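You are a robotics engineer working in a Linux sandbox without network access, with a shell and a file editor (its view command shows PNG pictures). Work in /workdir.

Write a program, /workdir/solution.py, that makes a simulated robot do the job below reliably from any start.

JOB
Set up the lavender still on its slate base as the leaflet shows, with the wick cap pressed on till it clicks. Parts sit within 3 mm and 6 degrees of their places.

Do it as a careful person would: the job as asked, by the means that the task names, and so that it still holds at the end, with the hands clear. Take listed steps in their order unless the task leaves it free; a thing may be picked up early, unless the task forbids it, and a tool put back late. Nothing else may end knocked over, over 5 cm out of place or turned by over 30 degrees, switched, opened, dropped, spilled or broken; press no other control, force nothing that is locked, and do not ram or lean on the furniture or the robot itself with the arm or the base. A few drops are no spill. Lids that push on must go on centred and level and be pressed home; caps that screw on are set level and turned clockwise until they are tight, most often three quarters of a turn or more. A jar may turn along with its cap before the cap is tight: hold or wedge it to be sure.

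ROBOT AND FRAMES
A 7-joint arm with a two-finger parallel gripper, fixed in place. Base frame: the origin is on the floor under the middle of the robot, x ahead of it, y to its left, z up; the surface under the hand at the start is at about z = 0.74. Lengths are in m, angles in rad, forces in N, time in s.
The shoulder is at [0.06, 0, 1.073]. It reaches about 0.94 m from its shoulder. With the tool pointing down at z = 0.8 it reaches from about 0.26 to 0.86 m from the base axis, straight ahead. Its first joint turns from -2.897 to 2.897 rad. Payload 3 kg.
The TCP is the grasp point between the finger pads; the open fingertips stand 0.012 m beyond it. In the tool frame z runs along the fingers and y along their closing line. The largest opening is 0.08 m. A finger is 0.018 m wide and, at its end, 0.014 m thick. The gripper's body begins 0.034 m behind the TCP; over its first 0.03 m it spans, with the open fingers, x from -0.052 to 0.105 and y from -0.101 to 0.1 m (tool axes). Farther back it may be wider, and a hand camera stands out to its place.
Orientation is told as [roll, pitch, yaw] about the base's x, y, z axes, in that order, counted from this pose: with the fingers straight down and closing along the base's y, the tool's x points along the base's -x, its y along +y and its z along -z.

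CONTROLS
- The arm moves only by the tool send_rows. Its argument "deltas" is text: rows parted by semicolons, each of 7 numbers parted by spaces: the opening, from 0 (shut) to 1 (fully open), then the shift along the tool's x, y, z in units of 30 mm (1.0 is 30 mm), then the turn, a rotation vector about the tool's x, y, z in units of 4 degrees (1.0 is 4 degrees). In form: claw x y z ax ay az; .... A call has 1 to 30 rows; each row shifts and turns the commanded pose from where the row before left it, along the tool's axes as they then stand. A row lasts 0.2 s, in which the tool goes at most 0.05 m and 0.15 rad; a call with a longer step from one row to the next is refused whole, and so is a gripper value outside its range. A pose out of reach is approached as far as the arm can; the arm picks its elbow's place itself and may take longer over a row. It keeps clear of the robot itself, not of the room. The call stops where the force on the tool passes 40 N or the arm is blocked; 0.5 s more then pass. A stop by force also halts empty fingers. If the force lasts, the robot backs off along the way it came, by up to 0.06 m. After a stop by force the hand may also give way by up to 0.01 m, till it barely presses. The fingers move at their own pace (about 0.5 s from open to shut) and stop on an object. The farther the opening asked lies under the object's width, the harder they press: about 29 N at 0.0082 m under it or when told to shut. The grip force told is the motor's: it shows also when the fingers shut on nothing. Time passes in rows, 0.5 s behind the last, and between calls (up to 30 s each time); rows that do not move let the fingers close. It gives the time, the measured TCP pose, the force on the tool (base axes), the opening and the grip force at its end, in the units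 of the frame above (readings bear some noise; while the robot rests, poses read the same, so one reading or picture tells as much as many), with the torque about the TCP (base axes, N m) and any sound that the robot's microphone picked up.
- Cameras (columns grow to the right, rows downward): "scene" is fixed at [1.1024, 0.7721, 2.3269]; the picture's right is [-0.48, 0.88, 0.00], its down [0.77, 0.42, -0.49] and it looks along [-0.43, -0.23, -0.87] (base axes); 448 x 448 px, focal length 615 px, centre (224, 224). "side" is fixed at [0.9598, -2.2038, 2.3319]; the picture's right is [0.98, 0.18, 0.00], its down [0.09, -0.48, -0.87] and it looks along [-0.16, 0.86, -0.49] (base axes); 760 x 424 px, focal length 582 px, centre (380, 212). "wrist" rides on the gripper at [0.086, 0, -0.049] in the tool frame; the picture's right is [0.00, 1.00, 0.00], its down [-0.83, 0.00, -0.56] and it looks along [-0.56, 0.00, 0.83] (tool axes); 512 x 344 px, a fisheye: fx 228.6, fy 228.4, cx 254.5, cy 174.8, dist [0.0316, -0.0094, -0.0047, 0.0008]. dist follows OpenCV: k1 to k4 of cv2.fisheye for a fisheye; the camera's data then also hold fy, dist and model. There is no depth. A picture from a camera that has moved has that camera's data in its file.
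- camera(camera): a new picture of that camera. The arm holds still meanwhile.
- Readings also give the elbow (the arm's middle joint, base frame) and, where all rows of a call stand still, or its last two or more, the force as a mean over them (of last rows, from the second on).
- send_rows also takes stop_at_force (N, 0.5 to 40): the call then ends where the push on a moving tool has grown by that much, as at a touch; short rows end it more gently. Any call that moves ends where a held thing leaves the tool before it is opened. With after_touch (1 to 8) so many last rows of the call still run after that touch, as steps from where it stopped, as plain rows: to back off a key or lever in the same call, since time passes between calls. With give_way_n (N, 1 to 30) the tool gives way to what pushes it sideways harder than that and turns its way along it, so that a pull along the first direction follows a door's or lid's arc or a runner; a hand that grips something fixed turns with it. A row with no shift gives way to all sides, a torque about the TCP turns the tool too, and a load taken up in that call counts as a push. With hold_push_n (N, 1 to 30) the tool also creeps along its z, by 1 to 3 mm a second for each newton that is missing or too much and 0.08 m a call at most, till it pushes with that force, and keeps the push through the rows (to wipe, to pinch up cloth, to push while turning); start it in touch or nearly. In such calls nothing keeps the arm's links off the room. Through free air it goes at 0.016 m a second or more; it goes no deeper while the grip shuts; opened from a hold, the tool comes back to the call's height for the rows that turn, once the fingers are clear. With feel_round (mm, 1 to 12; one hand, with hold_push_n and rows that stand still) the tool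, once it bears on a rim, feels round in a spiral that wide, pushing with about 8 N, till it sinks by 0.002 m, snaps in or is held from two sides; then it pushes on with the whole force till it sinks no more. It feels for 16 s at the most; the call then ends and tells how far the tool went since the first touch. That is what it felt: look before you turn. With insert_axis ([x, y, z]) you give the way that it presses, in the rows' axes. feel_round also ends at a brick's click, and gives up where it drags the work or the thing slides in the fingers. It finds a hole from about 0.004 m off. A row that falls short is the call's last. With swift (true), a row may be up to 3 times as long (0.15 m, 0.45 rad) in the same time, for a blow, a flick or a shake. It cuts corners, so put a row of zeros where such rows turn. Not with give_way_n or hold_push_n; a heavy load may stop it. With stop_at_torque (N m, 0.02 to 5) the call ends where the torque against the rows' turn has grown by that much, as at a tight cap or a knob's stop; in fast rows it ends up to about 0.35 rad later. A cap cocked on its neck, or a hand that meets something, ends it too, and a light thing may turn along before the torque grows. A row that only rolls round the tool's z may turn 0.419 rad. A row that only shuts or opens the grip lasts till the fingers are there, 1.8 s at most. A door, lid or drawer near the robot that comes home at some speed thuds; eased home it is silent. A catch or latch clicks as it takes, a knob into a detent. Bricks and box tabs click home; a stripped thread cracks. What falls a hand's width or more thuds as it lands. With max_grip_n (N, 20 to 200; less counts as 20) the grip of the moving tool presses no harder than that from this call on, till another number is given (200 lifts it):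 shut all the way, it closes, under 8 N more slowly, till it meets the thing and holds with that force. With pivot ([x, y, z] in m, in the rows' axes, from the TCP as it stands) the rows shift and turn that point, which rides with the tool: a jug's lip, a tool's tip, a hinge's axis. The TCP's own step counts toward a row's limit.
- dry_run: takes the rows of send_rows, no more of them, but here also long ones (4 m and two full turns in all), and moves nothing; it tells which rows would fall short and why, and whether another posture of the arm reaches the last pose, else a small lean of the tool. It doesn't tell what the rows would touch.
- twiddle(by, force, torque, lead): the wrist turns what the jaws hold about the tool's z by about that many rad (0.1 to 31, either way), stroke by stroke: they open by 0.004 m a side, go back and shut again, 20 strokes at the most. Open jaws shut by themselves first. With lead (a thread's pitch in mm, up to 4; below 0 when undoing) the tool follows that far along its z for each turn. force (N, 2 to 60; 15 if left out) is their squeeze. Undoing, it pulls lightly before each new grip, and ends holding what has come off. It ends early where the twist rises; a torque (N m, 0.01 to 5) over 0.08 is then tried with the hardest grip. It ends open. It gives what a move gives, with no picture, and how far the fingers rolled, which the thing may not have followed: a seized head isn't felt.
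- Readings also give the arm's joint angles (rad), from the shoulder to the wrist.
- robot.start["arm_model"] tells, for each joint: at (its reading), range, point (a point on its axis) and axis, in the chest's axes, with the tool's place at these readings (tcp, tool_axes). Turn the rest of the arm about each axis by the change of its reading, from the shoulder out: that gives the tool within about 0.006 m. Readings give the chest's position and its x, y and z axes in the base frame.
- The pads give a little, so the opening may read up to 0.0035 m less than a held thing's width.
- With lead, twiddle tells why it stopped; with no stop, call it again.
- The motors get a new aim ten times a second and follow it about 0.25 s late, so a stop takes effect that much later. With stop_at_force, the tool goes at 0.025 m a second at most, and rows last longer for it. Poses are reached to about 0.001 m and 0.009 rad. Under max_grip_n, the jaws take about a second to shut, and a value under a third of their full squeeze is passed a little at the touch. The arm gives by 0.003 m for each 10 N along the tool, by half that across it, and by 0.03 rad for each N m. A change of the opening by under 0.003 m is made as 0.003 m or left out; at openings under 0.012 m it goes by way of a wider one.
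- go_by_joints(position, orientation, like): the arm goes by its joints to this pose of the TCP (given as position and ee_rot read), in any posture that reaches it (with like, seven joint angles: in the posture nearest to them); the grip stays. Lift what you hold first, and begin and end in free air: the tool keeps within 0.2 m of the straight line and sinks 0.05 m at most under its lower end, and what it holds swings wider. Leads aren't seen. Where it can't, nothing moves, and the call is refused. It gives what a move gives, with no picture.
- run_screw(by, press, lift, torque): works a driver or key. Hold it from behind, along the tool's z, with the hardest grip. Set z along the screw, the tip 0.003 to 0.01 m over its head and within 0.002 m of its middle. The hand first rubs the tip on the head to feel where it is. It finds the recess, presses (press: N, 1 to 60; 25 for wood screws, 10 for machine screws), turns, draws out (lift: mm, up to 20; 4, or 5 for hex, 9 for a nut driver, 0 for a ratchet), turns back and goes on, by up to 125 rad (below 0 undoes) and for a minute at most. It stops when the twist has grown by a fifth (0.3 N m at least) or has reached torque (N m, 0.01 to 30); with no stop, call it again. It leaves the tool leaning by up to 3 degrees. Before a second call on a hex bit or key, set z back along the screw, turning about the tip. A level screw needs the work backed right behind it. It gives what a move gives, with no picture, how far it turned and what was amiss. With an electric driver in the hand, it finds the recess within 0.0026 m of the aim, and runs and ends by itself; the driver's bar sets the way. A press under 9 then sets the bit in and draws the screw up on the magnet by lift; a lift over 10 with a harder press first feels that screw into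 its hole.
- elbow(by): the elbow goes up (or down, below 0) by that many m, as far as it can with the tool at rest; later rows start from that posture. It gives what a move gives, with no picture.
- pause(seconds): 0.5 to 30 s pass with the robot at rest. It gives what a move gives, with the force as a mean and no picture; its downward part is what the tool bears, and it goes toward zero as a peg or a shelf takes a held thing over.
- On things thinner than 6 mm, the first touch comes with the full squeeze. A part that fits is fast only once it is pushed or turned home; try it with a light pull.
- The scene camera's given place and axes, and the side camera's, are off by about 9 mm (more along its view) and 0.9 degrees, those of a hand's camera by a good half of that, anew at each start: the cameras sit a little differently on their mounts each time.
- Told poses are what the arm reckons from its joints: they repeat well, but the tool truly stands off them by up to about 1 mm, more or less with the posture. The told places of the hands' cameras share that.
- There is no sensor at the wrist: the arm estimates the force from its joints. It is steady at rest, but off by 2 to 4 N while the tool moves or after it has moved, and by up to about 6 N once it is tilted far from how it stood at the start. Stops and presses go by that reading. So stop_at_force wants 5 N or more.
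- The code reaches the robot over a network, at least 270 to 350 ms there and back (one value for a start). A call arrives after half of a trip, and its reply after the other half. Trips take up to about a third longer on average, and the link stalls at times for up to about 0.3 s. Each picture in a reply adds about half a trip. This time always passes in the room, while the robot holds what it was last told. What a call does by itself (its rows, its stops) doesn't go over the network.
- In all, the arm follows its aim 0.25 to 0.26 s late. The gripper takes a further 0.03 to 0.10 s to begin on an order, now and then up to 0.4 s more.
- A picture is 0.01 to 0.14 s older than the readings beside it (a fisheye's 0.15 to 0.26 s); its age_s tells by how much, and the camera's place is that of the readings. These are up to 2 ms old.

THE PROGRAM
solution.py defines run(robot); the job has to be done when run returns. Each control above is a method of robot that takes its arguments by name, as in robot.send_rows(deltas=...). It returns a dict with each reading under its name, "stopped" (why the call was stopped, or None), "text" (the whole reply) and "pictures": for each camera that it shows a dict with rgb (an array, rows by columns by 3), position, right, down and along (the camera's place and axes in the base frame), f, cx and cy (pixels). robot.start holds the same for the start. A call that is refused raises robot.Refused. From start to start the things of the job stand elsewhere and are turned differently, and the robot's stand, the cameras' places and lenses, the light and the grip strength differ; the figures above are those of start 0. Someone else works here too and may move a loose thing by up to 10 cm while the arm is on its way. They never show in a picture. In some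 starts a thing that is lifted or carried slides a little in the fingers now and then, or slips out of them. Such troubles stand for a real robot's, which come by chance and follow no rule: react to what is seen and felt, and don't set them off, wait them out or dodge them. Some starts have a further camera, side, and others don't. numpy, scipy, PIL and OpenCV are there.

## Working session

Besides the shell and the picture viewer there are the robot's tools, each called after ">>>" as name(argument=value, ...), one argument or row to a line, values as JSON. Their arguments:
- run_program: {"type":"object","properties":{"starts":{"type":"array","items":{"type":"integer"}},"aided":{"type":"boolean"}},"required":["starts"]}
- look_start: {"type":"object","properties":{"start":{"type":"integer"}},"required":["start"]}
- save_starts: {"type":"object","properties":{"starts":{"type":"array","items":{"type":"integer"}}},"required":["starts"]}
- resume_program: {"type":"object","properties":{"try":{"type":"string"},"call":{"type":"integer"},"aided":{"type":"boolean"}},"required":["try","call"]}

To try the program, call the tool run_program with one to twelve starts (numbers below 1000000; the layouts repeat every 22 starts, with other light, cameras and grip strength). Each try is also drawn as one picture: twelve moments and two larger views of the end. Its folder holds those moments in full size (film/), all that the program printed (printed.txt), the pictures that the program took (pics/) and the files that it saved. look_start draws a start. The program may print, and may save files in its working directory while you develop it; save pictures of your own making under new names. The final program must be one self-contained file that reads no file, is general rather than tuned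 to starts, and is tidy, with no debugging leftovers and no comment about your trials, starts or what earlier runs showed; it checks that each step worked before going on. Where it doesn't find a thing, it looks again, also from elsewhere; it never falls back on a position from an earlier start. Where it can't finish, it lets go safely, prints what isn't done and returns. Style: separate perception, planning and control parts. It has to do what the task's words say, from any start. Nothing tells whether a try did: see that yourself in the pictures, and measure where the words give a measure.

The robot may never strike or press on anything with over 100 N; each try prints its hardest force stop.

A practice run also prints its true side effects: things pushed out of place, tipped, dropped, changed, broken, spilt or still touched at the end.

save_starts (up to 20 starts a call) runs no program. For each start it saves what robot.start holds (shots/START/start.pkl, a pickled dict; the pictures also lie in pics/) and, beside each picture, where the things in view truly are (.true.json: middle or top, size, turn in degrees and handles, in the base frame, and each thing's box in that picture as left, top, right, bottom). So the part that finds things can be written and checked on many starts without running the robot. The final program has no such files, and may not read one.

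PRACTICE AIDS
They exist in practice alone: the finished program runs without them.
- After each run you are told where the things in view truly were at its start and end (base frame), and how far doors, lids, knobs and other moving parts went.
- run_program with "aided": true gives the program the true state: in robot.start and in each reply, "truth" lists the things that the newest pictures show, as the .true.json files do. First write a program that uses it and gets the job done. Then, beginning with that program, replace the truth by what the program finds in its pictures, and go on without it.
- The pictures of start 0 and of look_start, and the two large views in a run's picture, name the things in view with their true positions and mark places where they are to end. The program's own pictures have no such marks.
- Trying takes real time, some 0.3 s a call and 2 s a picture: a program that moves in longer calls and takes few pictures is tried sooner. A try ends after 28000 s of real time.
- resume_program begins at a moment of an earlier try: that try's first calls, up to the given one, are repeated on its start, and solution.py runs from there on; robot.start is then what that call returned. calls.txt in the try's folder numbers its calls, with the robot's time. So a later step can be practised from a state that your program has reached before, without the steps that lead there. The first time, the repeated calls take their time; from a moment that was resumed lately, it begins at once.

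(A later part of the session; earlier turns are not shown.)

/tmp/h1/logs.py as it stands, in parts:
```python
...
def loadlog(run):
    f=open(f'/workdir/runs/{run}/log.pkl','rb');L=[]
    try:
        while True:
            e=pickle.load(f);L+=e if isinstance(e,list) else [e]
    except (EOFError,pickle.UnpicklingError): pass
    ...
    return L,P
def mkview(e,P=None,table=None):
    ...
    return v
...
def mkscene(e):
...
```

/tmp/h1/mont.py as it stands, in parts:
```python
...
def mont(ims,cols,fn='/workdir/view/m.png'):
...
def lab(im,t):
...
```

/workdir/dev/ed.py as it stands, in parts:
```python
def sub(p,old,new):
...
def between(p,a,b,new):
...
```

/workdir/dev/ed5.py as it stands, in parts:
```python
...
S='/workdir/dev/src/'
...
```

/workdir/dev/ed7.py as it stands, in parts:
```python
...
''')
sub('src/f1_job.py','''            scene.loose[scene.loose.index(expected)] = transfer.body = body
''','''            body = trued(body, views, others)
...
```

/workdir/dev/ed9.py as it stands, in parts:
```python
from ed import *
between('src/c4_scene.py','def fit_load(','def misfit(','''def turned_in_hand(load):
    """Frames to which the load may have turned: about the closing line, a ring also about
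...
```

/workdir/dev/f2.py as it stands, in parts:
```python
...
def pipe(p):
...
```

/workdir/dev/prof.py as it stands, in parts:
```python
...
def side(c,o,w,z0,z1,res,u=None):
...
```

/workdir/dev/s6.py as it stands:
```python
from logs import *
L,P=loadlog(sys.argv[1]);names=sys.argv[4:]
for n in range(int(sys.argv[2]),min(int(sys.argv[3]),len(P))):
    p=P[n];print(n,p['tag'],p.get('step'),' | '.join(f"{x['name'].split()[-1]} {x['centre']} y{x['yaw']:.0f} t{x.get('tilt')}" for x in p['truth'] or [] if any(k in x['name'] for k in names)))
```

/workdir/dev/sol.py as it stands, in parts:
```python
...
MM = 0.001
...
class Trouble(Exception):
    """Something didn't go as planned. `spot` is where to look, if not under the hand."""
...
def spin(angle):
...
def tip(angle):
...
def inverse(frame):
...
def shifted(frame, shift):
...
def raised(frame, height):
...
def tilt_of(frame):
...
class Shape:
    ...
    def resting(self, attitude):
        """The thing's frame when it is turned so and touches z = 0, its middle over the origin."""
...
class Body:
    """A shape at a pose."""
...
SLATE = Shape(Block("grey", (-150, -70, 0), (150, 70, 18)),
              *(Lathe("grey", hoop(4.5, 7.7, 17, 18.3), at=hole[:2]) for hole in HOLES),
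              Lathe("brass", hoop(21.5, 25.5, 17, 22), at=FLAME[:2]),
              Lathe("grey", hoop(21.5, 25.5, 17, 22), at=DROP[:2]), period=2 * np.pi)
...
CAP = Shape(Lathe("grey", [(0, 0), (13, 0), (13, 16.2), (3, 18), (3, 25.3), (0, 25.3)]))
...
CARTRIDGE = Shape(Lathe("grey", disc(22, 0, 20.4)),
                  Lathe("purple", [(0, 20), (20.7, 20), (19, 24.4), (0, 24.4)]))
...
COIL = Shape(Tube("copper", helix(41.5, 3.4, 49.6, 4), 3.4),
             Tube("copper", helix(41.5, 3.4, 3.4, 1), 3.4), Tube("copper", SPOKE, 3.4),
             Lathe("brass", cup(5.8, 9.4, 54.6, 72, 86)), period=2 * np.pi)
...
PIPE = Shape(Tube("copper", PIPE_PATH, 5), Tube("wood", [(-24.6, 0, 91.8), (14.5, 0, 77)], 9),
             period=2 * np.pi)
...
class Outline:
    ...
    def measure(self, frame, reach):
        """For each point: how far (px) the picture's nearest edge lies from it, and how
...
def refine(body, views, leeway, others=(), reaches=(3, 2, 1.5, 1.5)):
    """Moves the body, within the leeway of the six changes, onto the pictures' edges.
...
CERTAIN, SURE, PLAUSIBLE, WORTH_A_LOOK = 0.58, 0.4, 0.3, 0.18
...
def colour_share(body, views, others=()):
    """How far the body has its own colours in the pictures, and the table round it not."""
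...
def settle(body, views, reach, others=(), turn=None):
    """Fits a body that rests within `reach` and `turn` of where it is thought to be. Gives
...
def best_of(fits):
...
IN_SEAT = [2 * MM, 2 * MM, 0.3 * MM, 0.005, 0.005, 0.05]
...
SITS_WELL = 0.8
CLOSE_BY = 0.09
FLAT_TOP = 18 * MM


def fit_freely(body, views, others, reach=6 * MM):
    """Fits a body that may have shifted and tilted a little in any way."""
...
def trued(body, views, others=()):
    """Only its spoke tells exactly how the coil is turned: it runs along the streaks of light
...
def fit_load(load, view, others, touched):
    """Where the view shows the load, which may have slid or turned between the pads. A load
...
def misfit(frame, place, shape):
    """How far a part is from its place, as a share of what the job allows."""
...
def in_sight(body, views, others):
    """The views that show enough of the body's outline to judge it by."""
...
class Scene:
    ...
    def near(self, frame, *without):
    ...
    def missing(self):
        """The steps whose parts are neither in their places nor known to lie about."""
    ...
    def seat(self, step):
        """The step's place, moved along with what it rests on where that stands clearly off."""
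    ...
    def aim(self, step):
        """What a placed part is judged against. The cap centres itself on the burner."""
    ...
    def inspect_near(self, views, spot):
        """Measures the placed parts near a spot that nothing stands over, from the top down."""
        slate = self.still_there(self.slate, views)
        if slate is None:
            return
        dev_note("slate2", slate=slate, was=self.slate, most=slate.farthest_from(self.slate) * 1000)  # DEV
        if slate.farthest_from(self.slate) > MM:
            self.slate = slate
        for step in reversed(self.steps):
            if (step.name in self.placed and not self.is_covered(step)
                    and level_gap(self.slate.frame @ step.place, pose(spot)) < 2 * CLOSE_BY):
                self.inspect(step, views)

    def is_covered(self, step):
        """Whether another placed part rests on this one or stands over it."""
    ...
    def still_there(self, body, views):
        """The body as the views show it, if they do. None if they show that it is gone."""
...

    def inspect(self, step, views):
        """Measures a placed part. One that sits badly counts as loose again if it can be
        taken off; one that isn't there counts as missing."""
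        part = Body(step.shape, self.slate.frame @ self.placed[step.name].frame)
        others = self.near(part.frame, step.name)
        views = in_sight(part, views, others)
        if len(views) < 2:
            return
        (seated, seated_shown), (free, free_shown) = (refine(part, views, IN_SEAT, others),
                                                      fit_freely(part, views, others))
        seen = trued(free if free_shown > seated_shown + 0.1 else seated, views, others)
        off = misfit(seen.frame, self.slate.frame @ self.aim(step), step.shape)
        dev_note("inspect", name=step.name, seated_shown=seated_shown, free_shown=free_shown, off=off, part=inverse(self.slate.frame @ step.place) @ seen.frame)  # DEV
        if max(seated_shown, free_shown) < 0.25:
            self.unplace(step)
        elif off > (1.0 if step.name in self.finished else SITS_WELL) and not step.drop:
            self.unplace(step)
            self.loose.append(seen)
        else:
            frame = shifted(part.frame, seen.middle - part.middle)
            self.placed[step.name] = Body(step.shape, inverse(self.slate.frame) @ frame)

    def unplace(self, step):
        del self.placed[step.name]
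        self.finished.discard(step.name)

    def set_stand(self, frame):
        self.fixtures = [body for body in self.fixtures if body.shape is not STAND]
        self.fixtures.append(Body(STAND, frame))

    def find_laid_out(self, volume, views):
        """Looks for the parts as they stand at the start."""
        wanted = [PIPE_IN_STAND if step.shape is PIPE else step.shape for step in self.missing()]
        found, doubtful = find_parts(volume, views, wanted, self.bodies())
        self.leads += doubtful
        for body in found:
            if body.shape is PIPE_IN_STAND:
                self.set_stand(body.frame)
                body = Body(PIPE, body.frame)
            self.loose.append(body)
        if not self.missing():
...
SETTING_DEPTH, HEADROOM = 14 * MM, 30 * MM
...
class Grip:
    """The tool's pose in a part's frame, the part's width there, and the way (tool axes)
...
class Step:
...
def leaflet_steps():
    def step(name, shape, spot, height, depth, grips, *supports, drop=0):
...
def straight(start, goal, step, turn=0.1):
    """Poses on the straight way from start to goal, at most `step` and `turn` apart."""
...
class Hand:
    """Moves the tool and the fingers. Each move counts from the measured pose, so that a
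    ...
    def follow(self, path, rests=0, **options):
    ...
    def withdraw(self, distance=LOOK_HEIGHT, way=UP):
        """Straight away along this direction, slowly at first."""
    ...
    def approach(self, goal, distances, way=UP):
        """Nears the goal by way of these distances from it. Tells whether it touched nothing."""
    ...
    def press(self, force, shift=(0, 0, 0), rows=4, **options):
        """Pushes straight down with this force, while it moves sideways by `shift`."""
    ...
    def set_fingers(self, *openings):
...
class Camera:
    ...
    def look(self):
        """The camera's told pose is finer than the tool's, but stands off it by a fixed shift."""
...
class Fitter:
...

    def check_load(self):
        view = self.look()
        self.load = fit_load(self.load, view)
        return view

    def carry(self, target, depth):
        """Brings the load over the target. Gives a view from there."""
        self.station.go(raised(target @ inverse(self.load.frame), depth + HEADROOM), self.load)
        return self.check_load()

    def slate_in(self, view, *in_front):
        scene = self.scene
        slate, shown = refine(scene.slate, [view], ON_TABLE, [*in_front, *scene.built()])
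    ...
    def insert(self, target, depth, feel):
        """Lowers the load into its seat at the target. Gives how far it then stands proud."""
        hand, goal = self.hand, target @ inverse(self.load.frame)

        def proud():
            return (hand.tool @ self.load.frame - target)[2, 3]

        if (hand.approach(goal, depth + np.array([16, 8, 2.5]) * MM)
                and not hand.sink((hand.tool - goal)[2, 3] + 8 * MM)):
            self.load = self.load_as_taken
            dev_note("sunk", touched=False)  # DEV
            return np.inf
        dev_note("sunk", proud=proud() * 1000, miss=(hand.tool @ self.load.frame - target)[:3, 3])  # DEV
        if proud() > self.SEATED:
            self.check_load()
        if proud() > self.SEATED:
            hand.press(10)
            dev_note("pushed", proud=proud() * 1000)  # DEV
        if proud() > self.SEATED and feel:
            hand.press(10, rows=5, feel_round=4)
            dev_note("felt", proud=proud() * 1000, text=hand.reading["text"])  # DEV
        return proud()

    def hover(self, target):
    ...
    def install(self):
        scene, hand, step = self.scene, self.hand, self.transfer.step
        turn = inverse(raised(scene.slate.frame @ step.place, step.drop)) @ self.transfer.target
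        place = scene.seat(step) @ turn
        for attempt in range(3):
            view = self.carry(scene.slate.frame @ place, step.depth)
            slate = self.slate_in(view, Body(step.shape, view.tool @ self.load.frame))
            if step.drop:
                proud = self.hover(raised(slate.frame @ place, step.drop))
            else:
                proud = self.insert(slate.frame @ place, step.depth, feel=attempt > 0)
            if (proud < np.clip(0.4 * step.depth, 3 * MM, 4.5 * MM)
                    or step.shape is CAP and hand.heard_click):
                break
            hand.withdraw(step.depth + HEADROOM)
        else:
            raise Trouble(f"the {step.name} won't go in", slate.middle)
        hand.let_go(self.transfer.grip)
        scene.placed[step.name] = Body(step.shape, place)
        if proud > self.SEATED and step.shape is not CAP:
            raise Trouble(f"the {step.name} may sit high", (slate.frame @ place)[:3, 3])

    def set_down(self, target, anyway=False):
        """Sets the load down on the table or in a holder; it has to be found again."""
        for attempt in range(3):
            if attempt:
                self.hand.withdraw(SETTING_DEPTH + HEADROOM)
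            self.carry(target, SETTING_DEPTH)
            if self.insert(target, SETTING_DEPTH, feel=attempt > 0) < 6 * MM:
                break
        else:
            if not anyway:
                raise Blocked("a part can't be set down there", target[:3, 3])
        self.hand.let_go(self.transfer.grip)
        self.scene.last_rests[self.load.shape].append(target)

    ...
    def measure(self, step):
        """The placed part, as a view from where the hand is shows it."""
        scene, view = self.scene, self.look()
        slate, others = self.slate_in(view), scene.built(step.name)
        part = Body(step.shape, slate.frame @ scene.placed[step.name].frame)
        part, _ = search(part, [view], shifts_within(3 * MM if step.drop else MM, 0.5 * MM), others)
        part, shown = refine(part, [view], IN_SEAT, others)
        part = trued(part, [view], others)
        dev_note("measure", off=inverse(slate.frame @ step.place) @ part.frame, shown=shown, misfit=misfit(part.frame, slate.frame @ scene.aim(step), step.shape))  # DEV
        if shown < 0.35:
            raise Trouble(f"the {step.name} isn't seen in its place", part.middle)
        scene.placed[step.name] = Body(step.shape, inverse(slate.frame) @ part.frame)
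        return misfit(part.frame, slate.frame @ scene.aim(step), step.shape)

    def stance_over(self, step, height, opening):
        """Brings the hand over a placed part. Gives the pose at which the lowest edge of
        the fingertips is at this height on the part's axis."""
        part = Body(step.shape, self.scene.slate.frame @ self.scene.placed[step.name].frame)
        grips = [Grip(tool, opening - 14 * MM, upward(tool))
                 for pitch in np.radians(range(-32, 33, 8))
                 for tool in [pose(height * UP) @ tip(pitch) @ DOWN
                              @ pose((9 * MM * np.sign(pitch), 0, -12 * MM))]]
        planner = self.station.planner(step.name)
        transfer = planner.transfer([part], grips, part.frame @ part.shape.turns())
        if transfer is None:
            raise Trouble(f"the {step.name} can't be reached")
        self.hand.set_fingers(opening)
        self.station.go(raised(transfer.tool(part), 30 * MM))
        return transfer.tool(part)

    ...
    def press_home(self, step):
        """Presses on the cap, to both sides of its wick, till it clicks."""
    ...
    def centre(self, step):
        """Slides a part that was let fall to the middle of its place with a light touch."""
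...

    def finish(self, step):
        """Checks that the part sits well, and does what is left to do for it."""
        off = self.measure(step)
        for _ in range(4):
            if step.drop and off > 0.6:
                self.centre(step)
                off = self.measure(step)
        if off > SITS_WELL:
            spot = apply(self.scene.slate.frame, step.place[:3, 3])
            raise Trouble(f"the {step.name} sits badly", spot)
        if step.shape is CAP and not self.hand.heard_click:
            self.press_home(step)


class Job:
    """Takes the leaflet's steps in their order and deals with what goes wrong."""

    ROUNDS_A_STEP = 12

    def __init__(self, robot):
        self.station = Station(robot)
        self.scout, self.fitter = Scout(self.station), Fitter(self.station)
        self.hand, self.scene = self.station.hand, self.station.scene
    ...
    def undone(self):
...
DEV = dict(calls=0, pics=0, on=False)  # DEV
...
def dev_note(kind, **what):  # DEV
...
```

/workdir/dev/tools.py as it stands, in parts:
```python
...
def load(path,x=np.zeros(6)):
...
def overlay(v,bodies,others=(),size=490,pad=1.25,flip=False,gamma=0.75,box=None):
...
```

```bash
cd /workdir/dev; cat > s24.py <<'E'
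from logs import *
L,P=loadlog('020_start30');step=[s for s in leaflet_steps() if s.name=='cartridge'][0]
sc=mkscene([e for e in L if e['kind']=='before' and e['step']=='cartridge'][0])
V=[mkview(e,P) for e in P[133:137]];print([e['tag'] for e in P[133:137]])
sl=sc.still_there(sc.slate,V);sc.slate=sl
part=Body(CARTRIDGE,sl.frame@step.place);others=sc.near(part.frame,'cartridge')
print([t for t in P[134]['truth'] if t['name']=='lavender cartridge'])
print('standing',settle(part,V,3*MM,others)[1])
ims=[]
for way in (0,np.pi):
    b,q=settle(Body(CARTRIDGE,part.frame@spin(way)@CARTRIDGE.resting(tip(np.pi/2))),V,6*MM,others,turn=np.pi/2)
    print(q,b.middle,b.frame[:3,2],np.degrees(np.arctan2(b.frame[1,2],b.frame[0,2])))
    ims+=[lab(overlay(v,[b],others,size=330,pad=1.8),f'{way:.1f}') for v in V]
mont(ims,4)
E
python s24.py; cat mont.py
```

```text
['views_from', 'views_from', 'views_from', 'views_from']
[{'name': 'lavender cartridge', 'centre': [0.42, 0.471, 0.915], 'size': [0.044, 0.044, 0.026], 'yaw': -73.0, 'tilt': 90, 'foot_top_z': [0.888, 0.941]}]
standing 0.155187978529306
0.5098061170669344 [0.42 0.47 0.92] [0.95 0.31 0.  ] 17.930881559344243
0.393840916145145 [0.42 0.47 0.92] [-0.94 -0.33  0.  ] -160.56632599483456
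import sys,pickle,cv2,numpy as np
def mont(ims,cols,fn='/workdir/view/m.png'):
    h=max(i.shape[0] for i in ims);w=max(i.shape[1] for i in ims)
    rows=(len(ims)+cols-1)//cols
    M=np.zeros((rows*h,cols*w,3),np.uint8)
    for k,i in enumerate(ims): M[k//cols*h:k//cols*h+i.shape[0],k%cols*w:k%cols*w+i.shape[1]]=i
    cv2.imwrite(fn,M[...,::-1])
def lab(im,t):
    im=np.ascontiguousarray(im).copy();cv2.putText(im,str(t),(5,18),0,0.55,(255,255,0),1,cv2.LINE_AA);return im
if __name__=='__main__':
    S=pickle.load(open(sys.argv[1],'rb'));a,b=int(sys.argv[2]),int(sys.argv[3])
    mont([lab(c['rgb'],f"{i} {c['tag']}") for i,c in list(enumerate(S))[a:b]],3,'view/m.png')
```

View /workdir/view/m.png

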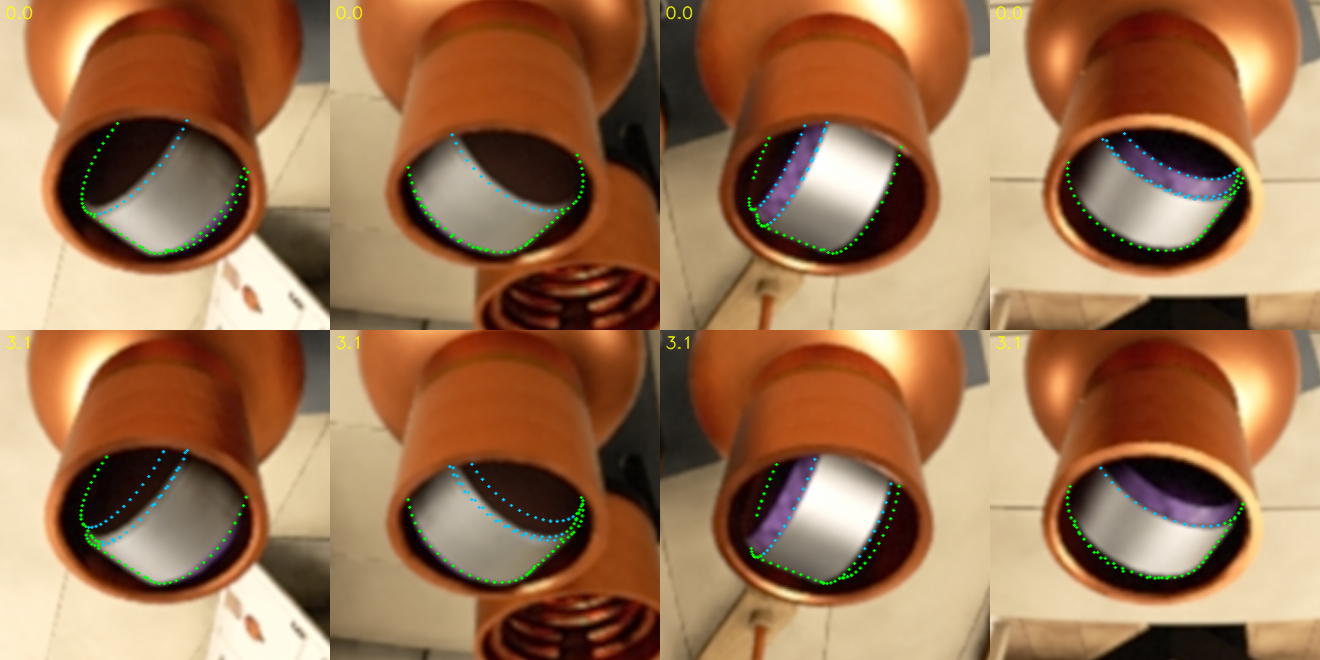

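```bash
cd /workdir/dev; cat > ed10.py <<'E'
from ed import *
p='src/c4_scene.py'
sub(p,'''FLAT_TOP = 18 * MM
''','''FLAT_TOP = 18 * MM
# The least share of its outline that a picture shows of a part that sits in its place.
LEAST_SHOWN = defaultdict(lambda: 0.55, {COIL: 0.35, CARTRIDGE: 0.35, PIPE: 0.62})
''')
sub(p,'''                self.inspect(step, views)

''','''                self.inspect(step, views)

''')
between(p,'    def inspect(self, step, views):','    def unplace(','''    def inspect(self, step, views):
        """Measures a placed part. One that sits badly counts as loose again; one that isn't
        there counts as missing."""
        part = Body(step.shape, self.slate.frame @ self.placed[step.name].frame)
        others, finished = self.near(part.frame, step.name), step.name in self.finished
        views = in_sight(part, views, others)
        if len(views) < 2:
            return
        if step.drop:
            self.inspect_fallen(step, views, others)
            return
        (seated, seated_shown), (free, free_shown) = (refine(part, views, IN_SEAT, others),
                                                      fit_freely(part, views, others))
        seen = trued(free if free_shown > seated_shown + 0.1 else seated, views, others)
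        off = misfit(seen.frame, self.slate.frame @ self.aim(step), step.shape)
        dev_note("inspect", name=step.name, seated_shown=seated_shown, free_shown=free_shown, off=off, part=inverse(self.slate.frame @ step.place) @ seen.frame)  # DEV
        if max(seated_shown, free_shown) < (0.25 if finished else LEAST_SHOWN[step.shape]):
            self.unplace(step)
        elif off > (1.0 if finished else SITS_WELL):
            self.unplace(step)
            self.loose.append(seen)
        else:
            frame = shifted(part.frame, seen.middle - part.middle)
            self.placed[step.name] = Body(step.shape, inverse(self.slate.frame) @ frame)

    def inspect_fallen(self, step, views, others):
        """A part that was let fall into its place may stand there or lie on its side."""
        place, lying = self.slate.frame @ step.place, step.shape.resting(tip(np.pi / 2))
        seen, quality = best_of(
            settle(Body(step.shape, frame), views, 6 * MM, others, turn=np.pi / 2)
            for frame in (place, place @ lying, place @ spin(np.pi) @ lying))
        dev_note("fallen", quality=quality, part=inverse(place) @ seen.frame)  # DEV
        if quality < PLAUSIBLE:
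            self.unplace(step)
            return
        self.placed[step.name] = Body(step.shape, inverse(self.slate.frame) @ seen.frame)
        if misfit(seen.frame, place, step.shape) > 1:
            self.finished.discard(step.name)

''')
p='src/f1_job.py'
sub(p,'''    def check_load(self):
        view = self.look()
        self.load = fit_load(self.load, view)
        return view
''','''    def check_load(self, touched):
        view = self.look()
        self.load = fit_load(self.load, view, self.scene.near(view.tool), touched)
        return view
''')
sub(p,'''    def carry(self, target, depth):''','''    def carry(self, target, depth, again):''')
sub(p,'''        return self.check_load()
''','''        return self.check_load(touched=again)
''')
sub(p,'''        """Lowers the load into its seat at the target. Gives how far it then stands proud."""''',
'''        """Lowers the load into its seat at the target. Gives how far it then stands proud,
        or how far a push made it slip past the seat. A push would only tilt the pipe."""''')
sub(p,'''            self.check_load()
        if proud() > self.SEATED:
            hand.press(10)
''','''            self.check_load(touched=True)
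        if proud() <= self.SEATED:
            return proud()
        if self.load.shape is not PIPE:
            hand.press(10)
''')
sub(p,'''text=hand.reading["text"])  # DEV
        return proud()
''','''text=hand.reading["text"])  # DEV
        return abs(proud())
''')
sub(p,'''            view = self.carry(scene.slate.frame @ place, step.depth)
''','''            view = self.carry(scene.slate.frame @ place, step.depth, again=attempt > 0)
''')
sub(p,'''            self.carry(target, SETTING_DEPTH)
''','''            self.carry(target, SETTING_DEPTH, again=attempt > 0)
''')
sub(p,'''        if proud > self.SEATED and step.shape is not CAP:
            raise Trouble(f"the {step.name} may sit high", (slate.frame @ place)[:3, 3])
''','''        if not step.drop and (proud > self.SEATED and step.shape is not CAP
                              or self.measure(step) > SITS_WELL):
            raise Trouble(f"the {step.name} may sit badly", (slate.frame @ place)[:3, 3])
''')
sub(p,'''        if shown < 0.35:
            raise Trouble(f"the {step.name} isn't seen in its place", part.middle)
''','''        if shown < LEAST_SHOWN[step.shape] or step.drop and colour_share(part, [view], others) < 0.5:
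            raise Trouble(f"the {step.name} isn't seen in its place", part.middle)
''')
between(p,'    def stance_over(','        grips = [Grip(','''    def stance_over(self, step, height, opening, frame=None):
        """Brings the hand over a placed part, or over another frame on the slate. Gives the
        pose at which the lowest edge of the fingertips is at this height on its axis."""
        frame = self.scene.placed[step.name].frame if frame is None else frame
        part = Body(step.shape, self.scene.slate.frame @ frame)
''')
between(p,'    def finish(self, step):','class Job:','''    def topple(self, step):
        """Tips a part that fell on its side onto its foot, by a stroke over the edge that
        stands out of the seat."""
        scene, hand = self.scene, self.hand
        axis = scene.placed[step.name].frame[:3, 2]
        beside = shifted(step.place, 38 * MM * axis)
        start = raised(self.stance_over(step, step.depth + 4 * MM, 0, beside), -2 * MM)
        end = shifted(start, -44 * MM * scene.slate.frame[:3, :3] @ axis)
        if hand.approach(start, np.array([16, 8, 3, 0]) * MM):
            hand.follow(straight(start, end, 3 * MM), stop_at_force=6)
        hand.withdraw()
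        hand.set_fingers(Hand.SPAN)
        scene.placed[step.name] = Body(step.shape, step.place)

    def finish(self, step):
        """Does what is left to do for a part that has been placed."""
        if step.shape is CAP and not self.hand.heard_click:
            self.press_home(step)
        if step.drop:
            if tilt_of(self.scene.placed[step.name].frame) > 1:
                self.topple(step)
            for allowed in (0.6, 0.6, 0.7, SITS_WELL, SITS_WELL):
                if self.measure(step) < allowed:
                    return
                self.centre(step)
            raise Trouble(f"the {step.name} sits badly")


''')
E
python ed10.py; sh build.sh; cat > mkresume.py <<'E'
# usage: mkresume.py RUN CALL [extra python]  -> writes solution.py that restores the state of that round
from logs import *
import base64,zlib
run,call=sys.argv[1],int(sys.argv[2]);L,P=loadlog(run)
i=max(i for i,e in enumerate(L) if e['kind']=='more' and e['call']<=call);more=L[i];state=L[i-1];print('round at',more['call'],more['step'])
blob=base64.b64encode(zlib.compress(pickle.dumps((state,more)))).decode()
extra=sys.argv[3] if len(sys.argv)>3 else 'pass'
open('/workdir/solution.py','w').write(open('/workdir/dev/sol.py').read()+f'''

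def run(robot):
    import base64, zlib
    e, more = _pickle.loads(zlib.decompress(base64.b64decode("{blob}")))
    robot.start.update(more["start"]); DEV["on"] = True; DEV["start"] = more["start"]; DEV["calls"] = {call}
    job = Job(robot); sc = job.scene; S = {{s.name: s for s in sc.steps}}; un = lambda l: [Body(globals()[n], f) for n, f in l]
    sc.slate = Body(SLATE, e["slate"]); sc.fixtures = un(e["fixtures"]); sc.loose = un(e["loose"]); sc.ground = e["ground"]
    sc.placed = {{k: Body(S[k].shape, f) for k, f in e["placed"].items()}}; sc.finished = more["finished"]; sc.rack_holes = more["rack_holes"]
    for k, v in more["last_rests"].items(): sc.last_rests[globals()[k]] = v
    c = job.station.camera; c.mount, c.table, c.offsets = more["mount"], more["table"], more["offsets"]
    job.hand.heard_click = more["click"]; job.looked_ahead = "leg 1" in sc.placed; job.scout.explore = lambda: None
    {extra}
    for part in (job.run, job.step_back):
        try: part()
        except (Trouble, robot.Refused) as trouble: print(f"Stopped: {{trouble}}.")
    print([step.name for step in job.undone()])
''')
E
python mkresume.py 020_start30 543; sed -n 540,546p ../runs/020_start30/calls.txt | cut -c1-150; grep "round at" ../runs/020_start33/log.txt | tail -3
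```

```text
round at 543 cartridge
540 1339.0 s send_rows
541 1340.0 s send_rows
542 1341.7 s send_rows
543 1344.4 s send_rows
544 1344.8 s camera
545 1346.8 s send_rows
546 1350.4 s send_rows
round at call 420
round at call 421
round at call 453
```

>>> resume_program(
  try="020_start30",
  call=543,
  aided=true,
)

```text
start 30: the program ran to its end; ended at 1585 s after 107 calls; force stops 0; side effects: none; picture: runs/021_start30/film.png
truly, at the start (base frame, m): slate base middle [0.444, 0.536, 0.751], turned 68.0 degrees; iron leg middle [0.002, 0.543, 0.785], turned -42.0 degrees; iron leg middle [0.032, 0.516, 0.785], turned -42.0 degrees; iron leg middle [0.061, 0.489, 0.785], turned -42.0 degrees; iron leg middle [0.031, 0.575, 0.785], turned -42.0 degrees; iron leg middle [0.061, 0.549, 0.785], turned -42.0 degrees; iron leg middle [0.091, 0.522, 0.785], turned -42.0 degrees; trivet ring middle [0.164, 0.608, 0.747], turned -147.0 degrees; trivet ring middle [-0.017, 0.776, 0.747], turned 5.0 degrees; spirit burner middle [0.164, 0.423, 0.755], turned -115.0 degrees; small beaker middle [0.256, 0.346, 0.761], turned 138.0 degrees; copper boiler middle [0.564, 0.269, 0.777], turned 91.0 degrees; copper column middle [0.321, 0.22, 0.766], turned -55.0 degrees; lavender cartridge middle [0.333, 0.313, 0.753], turned -125.0 degrees; onion head middle [0.428, 0.181, 0.77], turned 130.0 degrees; cooling bucket middle [0.621, 0.009, 0.775], turned 106.0 degrees
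truly, at the end (base frame, m): slate base middle [0.444, 0.536, 0.751], turned 68.0 degrees; trivet ring middle [0.417, 0.466, 0.815], turned -173.0 degrees; trivet ring middle [0.474, 0.606, 0.815], turned -52.0 degrees; copper boiler middle [0.414, 0.469, 0.851], turned 112.0 degrees; copper column middle [0.415, 0.469, 0.905], turned -34.0 degrees; onion head middle [0.416, 0.47, 0.952], turned 167.0 degrees; cooling bucket middle [0.473, 0.603, 0.849], turned 163.0 degrees; cooling coil middle [0.473, 0.604, 0.869], turned 66.0 degrees; swan neck pipe middle [0.444, 0.537, 0.953], turned 67.0 degrees
At the cartridge: the cartridge isn't seen in its place.
At the cartridge: the cartridge isn't seen in its place.
[]
```

```bash
cd /workdir/runs; grep -vE "^   (pic|c)|^state|^round|^slate|^scene|^before" 021_start30/log.txt | cut -c1-200; grep -nE "stop_at_force': 6" 021_start30/log.txt | cut -c1-160 | head; cd ../dev; python s6.py 021_start30 0 16 'lavender cartridge' 'copper column' 'copper boiler'
```

```text
measure [cartridge] off=[0.3, -2.4, -0.0]/[0.0, -0.0, -48.0] shown=0.512 misfit=0.815
trouble [cartridge] what=the cartridge isn't seen in its place tool=[421.5, 470.7, 1012.8]/[29.2, -166.0, 2.5]
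fallen [cartridge] quality=0.488 part=[-5.4, 7.4, 22.0]/[37.1, 84.3, -37.1]
inspect [cartridge] name=coil seated_shown=0.556 free_shown=0.551 off=0.815 part=[1.8, -1.7, -0.1]/[-0.1, 0.0, -4.5]
measure [cartridge] off=[-1.1, 0.4, 0.0]/[-0.0, 0.0, 0.0] shown=0.489 misfit=0.384
trouble [cartridge] what=the cartridge isn't seen in its place tool=[424.0, 471.6, 1005.6]/[31.3, -177.3, -0.0]
fallen [cartridge] quality=0.49 part=[-5.7, 9.0, 22.0]/[38.8, 83.8, -38.8]
inspect [cartridge] name=coil seated_shown=0.552 free_shown=0.583 off=0.89 part=[2.0, -1.8, -0.1]/[-0.1, 0.0, -2.1]
measure [cartridge] off=[-1.7, 0.5, -0.0]/[0.0, -0.0, -0.0] shown=0.785 misfit=0.591
look [head] body=[422.2, 185.1, 740.5]/[0.0, 0.0, 0.0] was=[428.9, 180.7, 740.5]/[0.0, 0.0, 0.0] quality=0.84 grip=[0.0, 0.0, 61.3]/[-0.0, -172.0, -0.0] cost=1.51 to=head
look [head] body=[421.7, 185.2, 740.5]/[0.0, 0.0, 0.0] was=[422.2, 185.1, 740.5]/[0.0, 0.0, 0.0] quality=0.787 grip=[0.0, 0.0, 61.3]/[-0.0, -172.0, -0.0] cost=1.55 to=head
shut [head] held=[-8.7, -0.1, 60.6]/[0.4, 172.0, 0.1] shown=0.798
load [head] held=[-8.7, 0.0, 60.6]/[0.4, 172.0, 0.1] kept=0.714 merit=0.714 slid=[-0.0, 0.2, 0.5]/[0.1, -0.1, 0.1] most=0.546
sunk [head] proud=9.06 miss=[0.9, 0.6, 9.1]
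load [head] held=[-8.7, 0.0, 60.6]/[0.4, 172.0, 0.1] kept=0.74 merit=0.74 slid=[0.0, -0.1, -0.2]/[-0.0, 0.2, 0.0] most=0.306
pushed [head] proud=8.56
load [head] held=[-8.7, 0.0, 60.6]/[0.4, 172.0, 0.1] kept=0.714 merit=0.714 slid=[0.1, -0.0, -0.3]/[0.0, 0.2, 0.0] most=0.373
sunk [head] proud=0.058 miss=[-0.5, 0.2, 0.1]
measure [head] off=[0.8, 0.4, 0.0]/[0.0, -0.0, -12.0] shown=0.763 misfit=0.297
look [pipe] body=[231.4, 760.1, 752.5]/[0.0, 0.0, -71.2] was=[232.2, 759.4, 752.5]/[0.0, 0.0, -71.3] quality=0.651 grip=[-5.0, 0.0, 84.4]/[171.9, 3.5, -12.0] cost=2.93 to=pipe
shut [pipe] held=[17.1, -10.8, 82.5]/[-172.0, -3.8, 11.8] shown=0.889
load [pipe] held=[17.1, -10.7, 82.5]/[-172.0, -3.8, 11.8] kept=0.766 merit=0.766 slid=[0.5, 0.1, -0.5]/[0.1, 0.2, -0.1] most=0.785
sunk [pipe] proud=0.324 miss=[0.3, 0.8, 0.3]
measure [pipe] off=[0.6, 0.0, 0.0]/[-0.0, 0.0, -0.7] shown=0.784 misfit=0.19
inspect [pipe] name=pipe seated_shown=0.831 free_shown=0.845 off=0.204 part=[0.5, -0.1, 0.2]/[-0.0, 0.1, -0.6]
31:   c562 t1393.2 n15 {'stop_at_force': 6} p[0.4247, 0.4718, 0.9479] F[1.5, -0.5, 1.8] w0.0 g32.6 stopped in row 13: the force on the tool changed by as much a
62:   c583 t1446.2 n15 {'stop_at_force': 6} p[0.4118, 0.4678, 0.9459] F[1.7, 0.5, -0.4] w0.0 g32.3 
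93:   c605 t1484.2 n7 {'stop_at_force': 6} p[0.4179, 0.4691, 0.9927] F[-0.8, 0.5, -0.6] w0.0172 g42.0 stopped in row 4: the force on the tool changed by as much
107:   c614 t1497.7 n7 {'stop_at_force': 6} p[0.4168, 0.4688, 0.9837] F[-0.7, -1.2, 1.2] w0.0172 g41.8 stopped in row 7: the force on the tool changed by as muc
138:   c634 t1541.0 n9 {'stop_at_force': 6} p[0.4433, 0.5321, 0.9835] F[-0.7, -0.2, 2.4] w0.0168 g41.7 stopped in row 9: the force on the tool changed by as muc
0 measure cartridge boiler [0.416, 0.469, 0.851] y112 t0 | column [0.416, 0.469, 0.905] y-35 t0 | cartridge [0.42, 0.471, 0.915] y-73 t90
1 views_from cartridge boiler [0.416, 0.469, 0.851] y112 t0 | column [0.416, 0.469, 0.905] y-35 t0 | cartridge [0.42, 0.471, 0.915] y-73 t90
2 views_from cartridge boiler [0.416, 0.469, 0.851] y112 t0 | column [0.416, 0.469, 0.905] y-35 t0 | cartridge [0.42, 0.471, 0.915] y-73 t90
3 views_from cartridge boiler [0.416, 0.469, 0.851] y112 t0 | column [0.416, 0.469, 0.905] y-35 t0 | cartridge [0.42, 0.471, 0.915] y-73 t90
4 views_from cartridge boiler [0.416, 0.469, 0.851] y112 t0 | column [0.416, 0.469, 0.905] y-35 t0 | cartridge [0.42, 0.471, 0.915] y-73 t90
5 measure cartridge boiler [0.414, 0.469, 0.851] y112 t0 | column [0.414, 0.47, 0.905] y-34 t0 | cartridge [0.419, 0.471, 0.915] y-73 t90
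6 views_from cartridge boiler [0.414, 0.469, 0.851] y112 t0 | column [0.414, 0.47, 0.905] y-34 t0 | cartridge [0.419, 0.471, 0.915] y-73 t90
7 views_from cartridge boiler [0.414, 0.469, 0.851] y112 t0 | column [0.414, 0.47, 0.905] y-34 t0 | cartridge [0.419, 0.471, 0.915] y-73 t90
8 views_from cartridge boiler [0.414, 0.469, 0.851] y112 t0 | column [0.414, 0.47, 0.905] y-34 t0 | cartridge [0.419, 0.471, 0.915] y-73 t90
9 views_from cartridge boiler [0.414, 0.469, 0.851] y112 t0 | column [0.414, 0.47, 0.905] y-34 t0 | cartridge [0.419, 0.471, 0.915] y-73 t90
10 measure cartridge boiler [0.414, 0.469, 0.851] y112 t0 | column [0.414, 0.469, 0.905] y-34 t0 | cartridge [0.415, 0.468, 0.906] y-151 t0
11 line_up head boiler [0.414, 0.469, 0.851] y112 t0 | column [0.414, 0.469, 0.905] y-34 t0 | cartridge [0.415, 0.468, 0.906] y-151 t0
12 line_up head boiler [0.414, 0.469, 0.851] y112 t0 | column [0.414, 0.469, 0.905] y-34 t0 | cartridge [0.415, 0.468, 0.906] y-151 t0
13 take head boiler [0.414, 0.469, 0.851] y112 t0 | column [0.414, 0.469, 0.905] y-34 t0 | cartridge [0.415, 0.468, 0.906] y-151 t0
14 check_load head boiler [0.414, 0.469, 0.851] y112 t0 | column [0.414, 0.469, 0.905] y-34 t0 | cartridge [0.415, 0.468, 0.906] y-151 t0
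15 check_load head boiler [0.414, 0.469, 0.851] y112 t0 | column [0.414, 0.469, 0.905] y-34 t0 | cartridge [0.415, 0.468, 0.906] y-151 t0
```

```bash
cd /workdir/dev; python score.py 021; python mkresume.py 020_start33 421
```

```text
021_start30 15 max xy 2.8 boiler:xy2.8,z0.0,t0,y0
round at 421 pipe
```

>>> resume_program(
  try="020_start33",
  call=421,
  aided=true,
)

```text
start 33: the program ran to its end; ended at 962 s after 40 calls; force stops 0; side effects: none; picture: runs/022_start33/film.png
truly, at the start (base frame, m): slate base middle [0.498, 0.599, 0.751], turned 29.0 degrees; iron leg middle [0.114, 0.617, 0.785], turned -49.0 degrees; iron leg middle [0.14, 0.586, 0.785], turned -49.0 degrees; iron leg middle [0.167, 0.556, 0.785], turned -49.0 degrees; iron leg middle [0.147, 0.646, 0.785], turned -49.0 degrees; iron leg middle [0.173, 0.615, 0.785], turned -49.0 degrees; iron leg middle [0.2, 0.585, 0.785], turned -49.0 degrees; trivet ring middle [0.248, 0.687, 0.747], turned -40.0 degrees; trivet ring middle [0.089, 0.766, 0.747], turned 153.0 degrees; spirit burner middle [0.248, 0.438, 0.755], turned -120.0 degrees; small beaker middle [0.623, 0.474, 0.761], turned -2.0 degrees; copper boiler middle [0.553, 0.293, 0.777], turned -58.0 degrees; copper column middle [0.342, 0.416, 0.766], turned -70.0 degrees; lavender cartridge middle [0.428, 0.327, 0.753], turned 8.0 degrees; onion head middle [0.498, 0.185, 0.77], turned 55.0 degrees; cooling bucket middle [0.622, 0.085, 0.775], turned -170.0 degrees
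truly, at the end (base frame, m): slate base middle [0.498, 0.599, 0.751], turned 29.0 degrees; iron leg middle [0.41, 0.523, 0.783], turned -79.0 degrees; iron leg middle [0.412, 0.606, 0.783], turned -67.0 degrees; iron leg middle [0.538, 0.676, 0.783], turned -104.0 degrees; trivet ring middle [0.565, 0.635, 0.815], turned -90.0 degrees; trivet ring middle [0.432, 0.561, 0.815], turned 149.0 degrees; spirit burner middle [0.434, 0.563, 0.773], turned -115.0 degrees; small beaker middle [0.56, 0.635, 0.779], turned 15.0 degrees; copper boiler middle [0.435, 0.565, 0.851], turned -30.0 degrees; copper column middle [0.435, 0.564, 0.905], turned -64.0 degrees; lavender cartridge middle [0.434, 0.562, 0.906], turned 57.0 degrees; onion head middle [0.435, 0.564, 0.952], turned 76.0 degrees; cooling bucket middle [0.561, 0.634, 0.849], turned -94.0 degrees; cooling coil middle [0.562, 0.634, 0.869], turned 29.0 degrees; swan neck pipe middle [0.498, 0.599, 0.953], turned 29.0 degrees; wick cap middle [0.434, 0.563, 0.793], turned -12.0 degrees
[]
```

```bash
cd /workdir/runs; grep -vE "^   (pic|c)|^state|^round|^slate|^scene|^before" 022_start33/log.txt | cut -c1-200; cd ../dev;  export OMP_NUM_THREADS=1; cat /tmp/runs.txt | head -3; python h6.py $(head -21 /tmp/runs.txt) 2>&1 | cut -c1-220
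```

```text
look [pipe] body=[386.1, 844.3, 752.2]/[0.0, 0.0, -31.8] was=[386.0, 843.1, 752.2]/[0.0, 0.0, -31.7] quality=0.789 grip=[-5.0, 0.0, 84.4]/[-8.4, -147.6, -54.3] cost=10.1 to=pipe
shut [pipe] held=[-38.2, -50.3, 56.5]/[8.6, 147.2, 54.9] shown=0.677
load [pipe] held=[-38.2, -49.6, 56.5]/[8.6, 147.2, 54.9] kept=0.769 merit=0.769 slid=[0.5, -0.1, -0.8]/[0.2, -0.1, 0.3] most=1.14
sunk [pipe] proud=12.5 miss=[-0.1, 0.3, 12.5]
load [pipe] held=[-38.2, -49.6, 56.5]/[8.6, 147.2, 54.9] kept=0.694 merit=0.718 slid=[0.6, -0.0, -0.9]/[1.9, -1.6, 0.1] most=5.11
load [pipe] held=[-39.1, -51.5, 52.9]/[8.1, 144.9, 57.1] kept=0.83 merit=0.83 slid=[-0.0, -0.1, 0.1]/[-0.0, -0.1, 0.1] most=0.21
sunk [pipe] proud=0.829 miss=[0.2, 0.1, 0.8]
measure [pipe] off=[-0.4, 0.5, -0.0]/[0.0, 0.0, -0.6] shown=0.899 misfit=0.207
inspect [pipe] name=pipe seated_shown=0.791 free_shown=0.817 off=0.34 part=[-1.0, -0.4, 0.3]/[0.0, 0.1, -0.4]
008_start1
010_start12
010_start3
008_start1 ['wick cap c4.3 l16 ', 'column c2.0 l8 ', 'cartridge c2.0 l8 ', 'head c2.7 l16 ', 'pipe c4.7 l32 ']
010_start12 ['beaker c1.2 l8 ', 'column c1.7 l8 ', 'cartridge c1.7 l8 ', 'pipe c4.4 l11 ']
010_start3 ['column c1.2 l8 ', 'pipe c1.7 l7 ']
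010_start4 ['wick cap c1.8 l8 ', 'cartridge c1.6 l8 ', 'pipe c8.8 l39 ']
010_start5 ['beaker c4.1 l24 ', 'drop ring c3.0 l8 ', 'boiler c1.8 l8 ', 'pipe c8.2 l34 ']
012_start0 ['burner c2.8 l8 ', 'pipe c4.5 l22 ']
012_start10 ['burner c2.6 l16 ', 'wick cap c2.5 l8 ', 'leg 1 c2.5 l16 ', 'leg 2 c3.8 l24 ', 'boiler c1.5 l8 ', 'column c1.9 l8 ', 'cartridge c2.7 l16 ', 'head c2.1 l16 ', 'pipe c4.6 l22 ']
012_start11 ['beaker c1.3 l8 ', 'wick cap c1.9 l8 ', 'leg 4 c2.4 l16 ', 'leg 6 c2.9 l16 ', 'coil c1.3 l8 ', 'pipe c9.1 l37 ']
012_start3 ['column c1.2 l8 ', 'pipe c1.7 l7 ']
012_start5 ['beaker c4.0 l24 ', 'drop ring c3.0 l8 ', 'boiler c1.8 l8 ', 'pipe c8.2 l34 ']
012_start6 ['wick cap c3.5 l16 ', 'cartridge c1.6 l8 ', 'pipe c9.8 l40 ']
013_start13 ['burner c1.5 l8 ', 'wick cap c1.9 l8 ']
013_start14 ['burner c2.6 l8 ', 'wick cap c6.5 l40 ', 'cartridge c1.9 l8 ', 'pipe c3.6 l17 ']
013_start15 ['burner c3.9 l16 ', 'beaker c1.2 l8 ', 'wick cap c2.7 l8 ', 'leg 1 c2.3 l16 ', 'leg 2 c3.7 l24 ', 'boiler c1.3 l8 ', 'column c1.5 l8 ', 'cartridge c2.2 l8 ', 'head c2.3 l16 ']
013_start16 ['burner c1.8 l8 ', 'beaker c1.2 l8 ', 'wick cap c2.4 l8 ', 'leg 4 c1.8 l8 ', 'leg 6 c3.1 l16 ', 'coil c1.3 l8 ', 'pipe c3.4 l15 ']
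013_start17 ['beaker c1.5 l8 ', 'leg 6 c2.8 l16 ', 'cartridge c1.5 l8 ', 'head c2.3 l16 ', 'pipe c8.2 l32 ']
013_start18 ['burner c1.8 l8 ', 'beaker c1.2 l8 ', 'wick cap c3.0 l16 ', 'leg 1 c1.3 l8 ', 'leg 2 c2.6 l16 ', 'column c2.0 l8 ', 'cartridge c1.6 l8 ', 'head c1.3 l8 ']
013_start19 ['burner c1.4 l8 ', 'beaker c2.6 l16 ', 'leg 4 c4.2 l24 ', 'leg 6 c6.1 l32 ', 'coil c2.2 l16 ', 'cartridge c1.9 l8 ', 'pipe c5.5 l22 ']
013_start2 ['burner c3.0 l8 ', 'pipe c4.8 l7 ']
013_start7 ['burner c1.6 l8 ', 'beaker c2.1 l8 ', 'wick cap c1.9 l8 ', 'cartridge c3.5 l8 ']
013_start8 ['burner c1.7 l8 ', 'beaker c1.8 l8 ', 'wick cap c1.5 l8 ', 'column c2.9 l16 ', 'cartridge c2.0 l8 ', 'head c1.5 l8 ', 'pipe c2.9 l11 ']
```

```bash
cd /workdir; cp dev/sol.py solution.py; df -h /workdir | tail -1
```

```text
/dev/vda        252G  9.8G   72G  13% /
```

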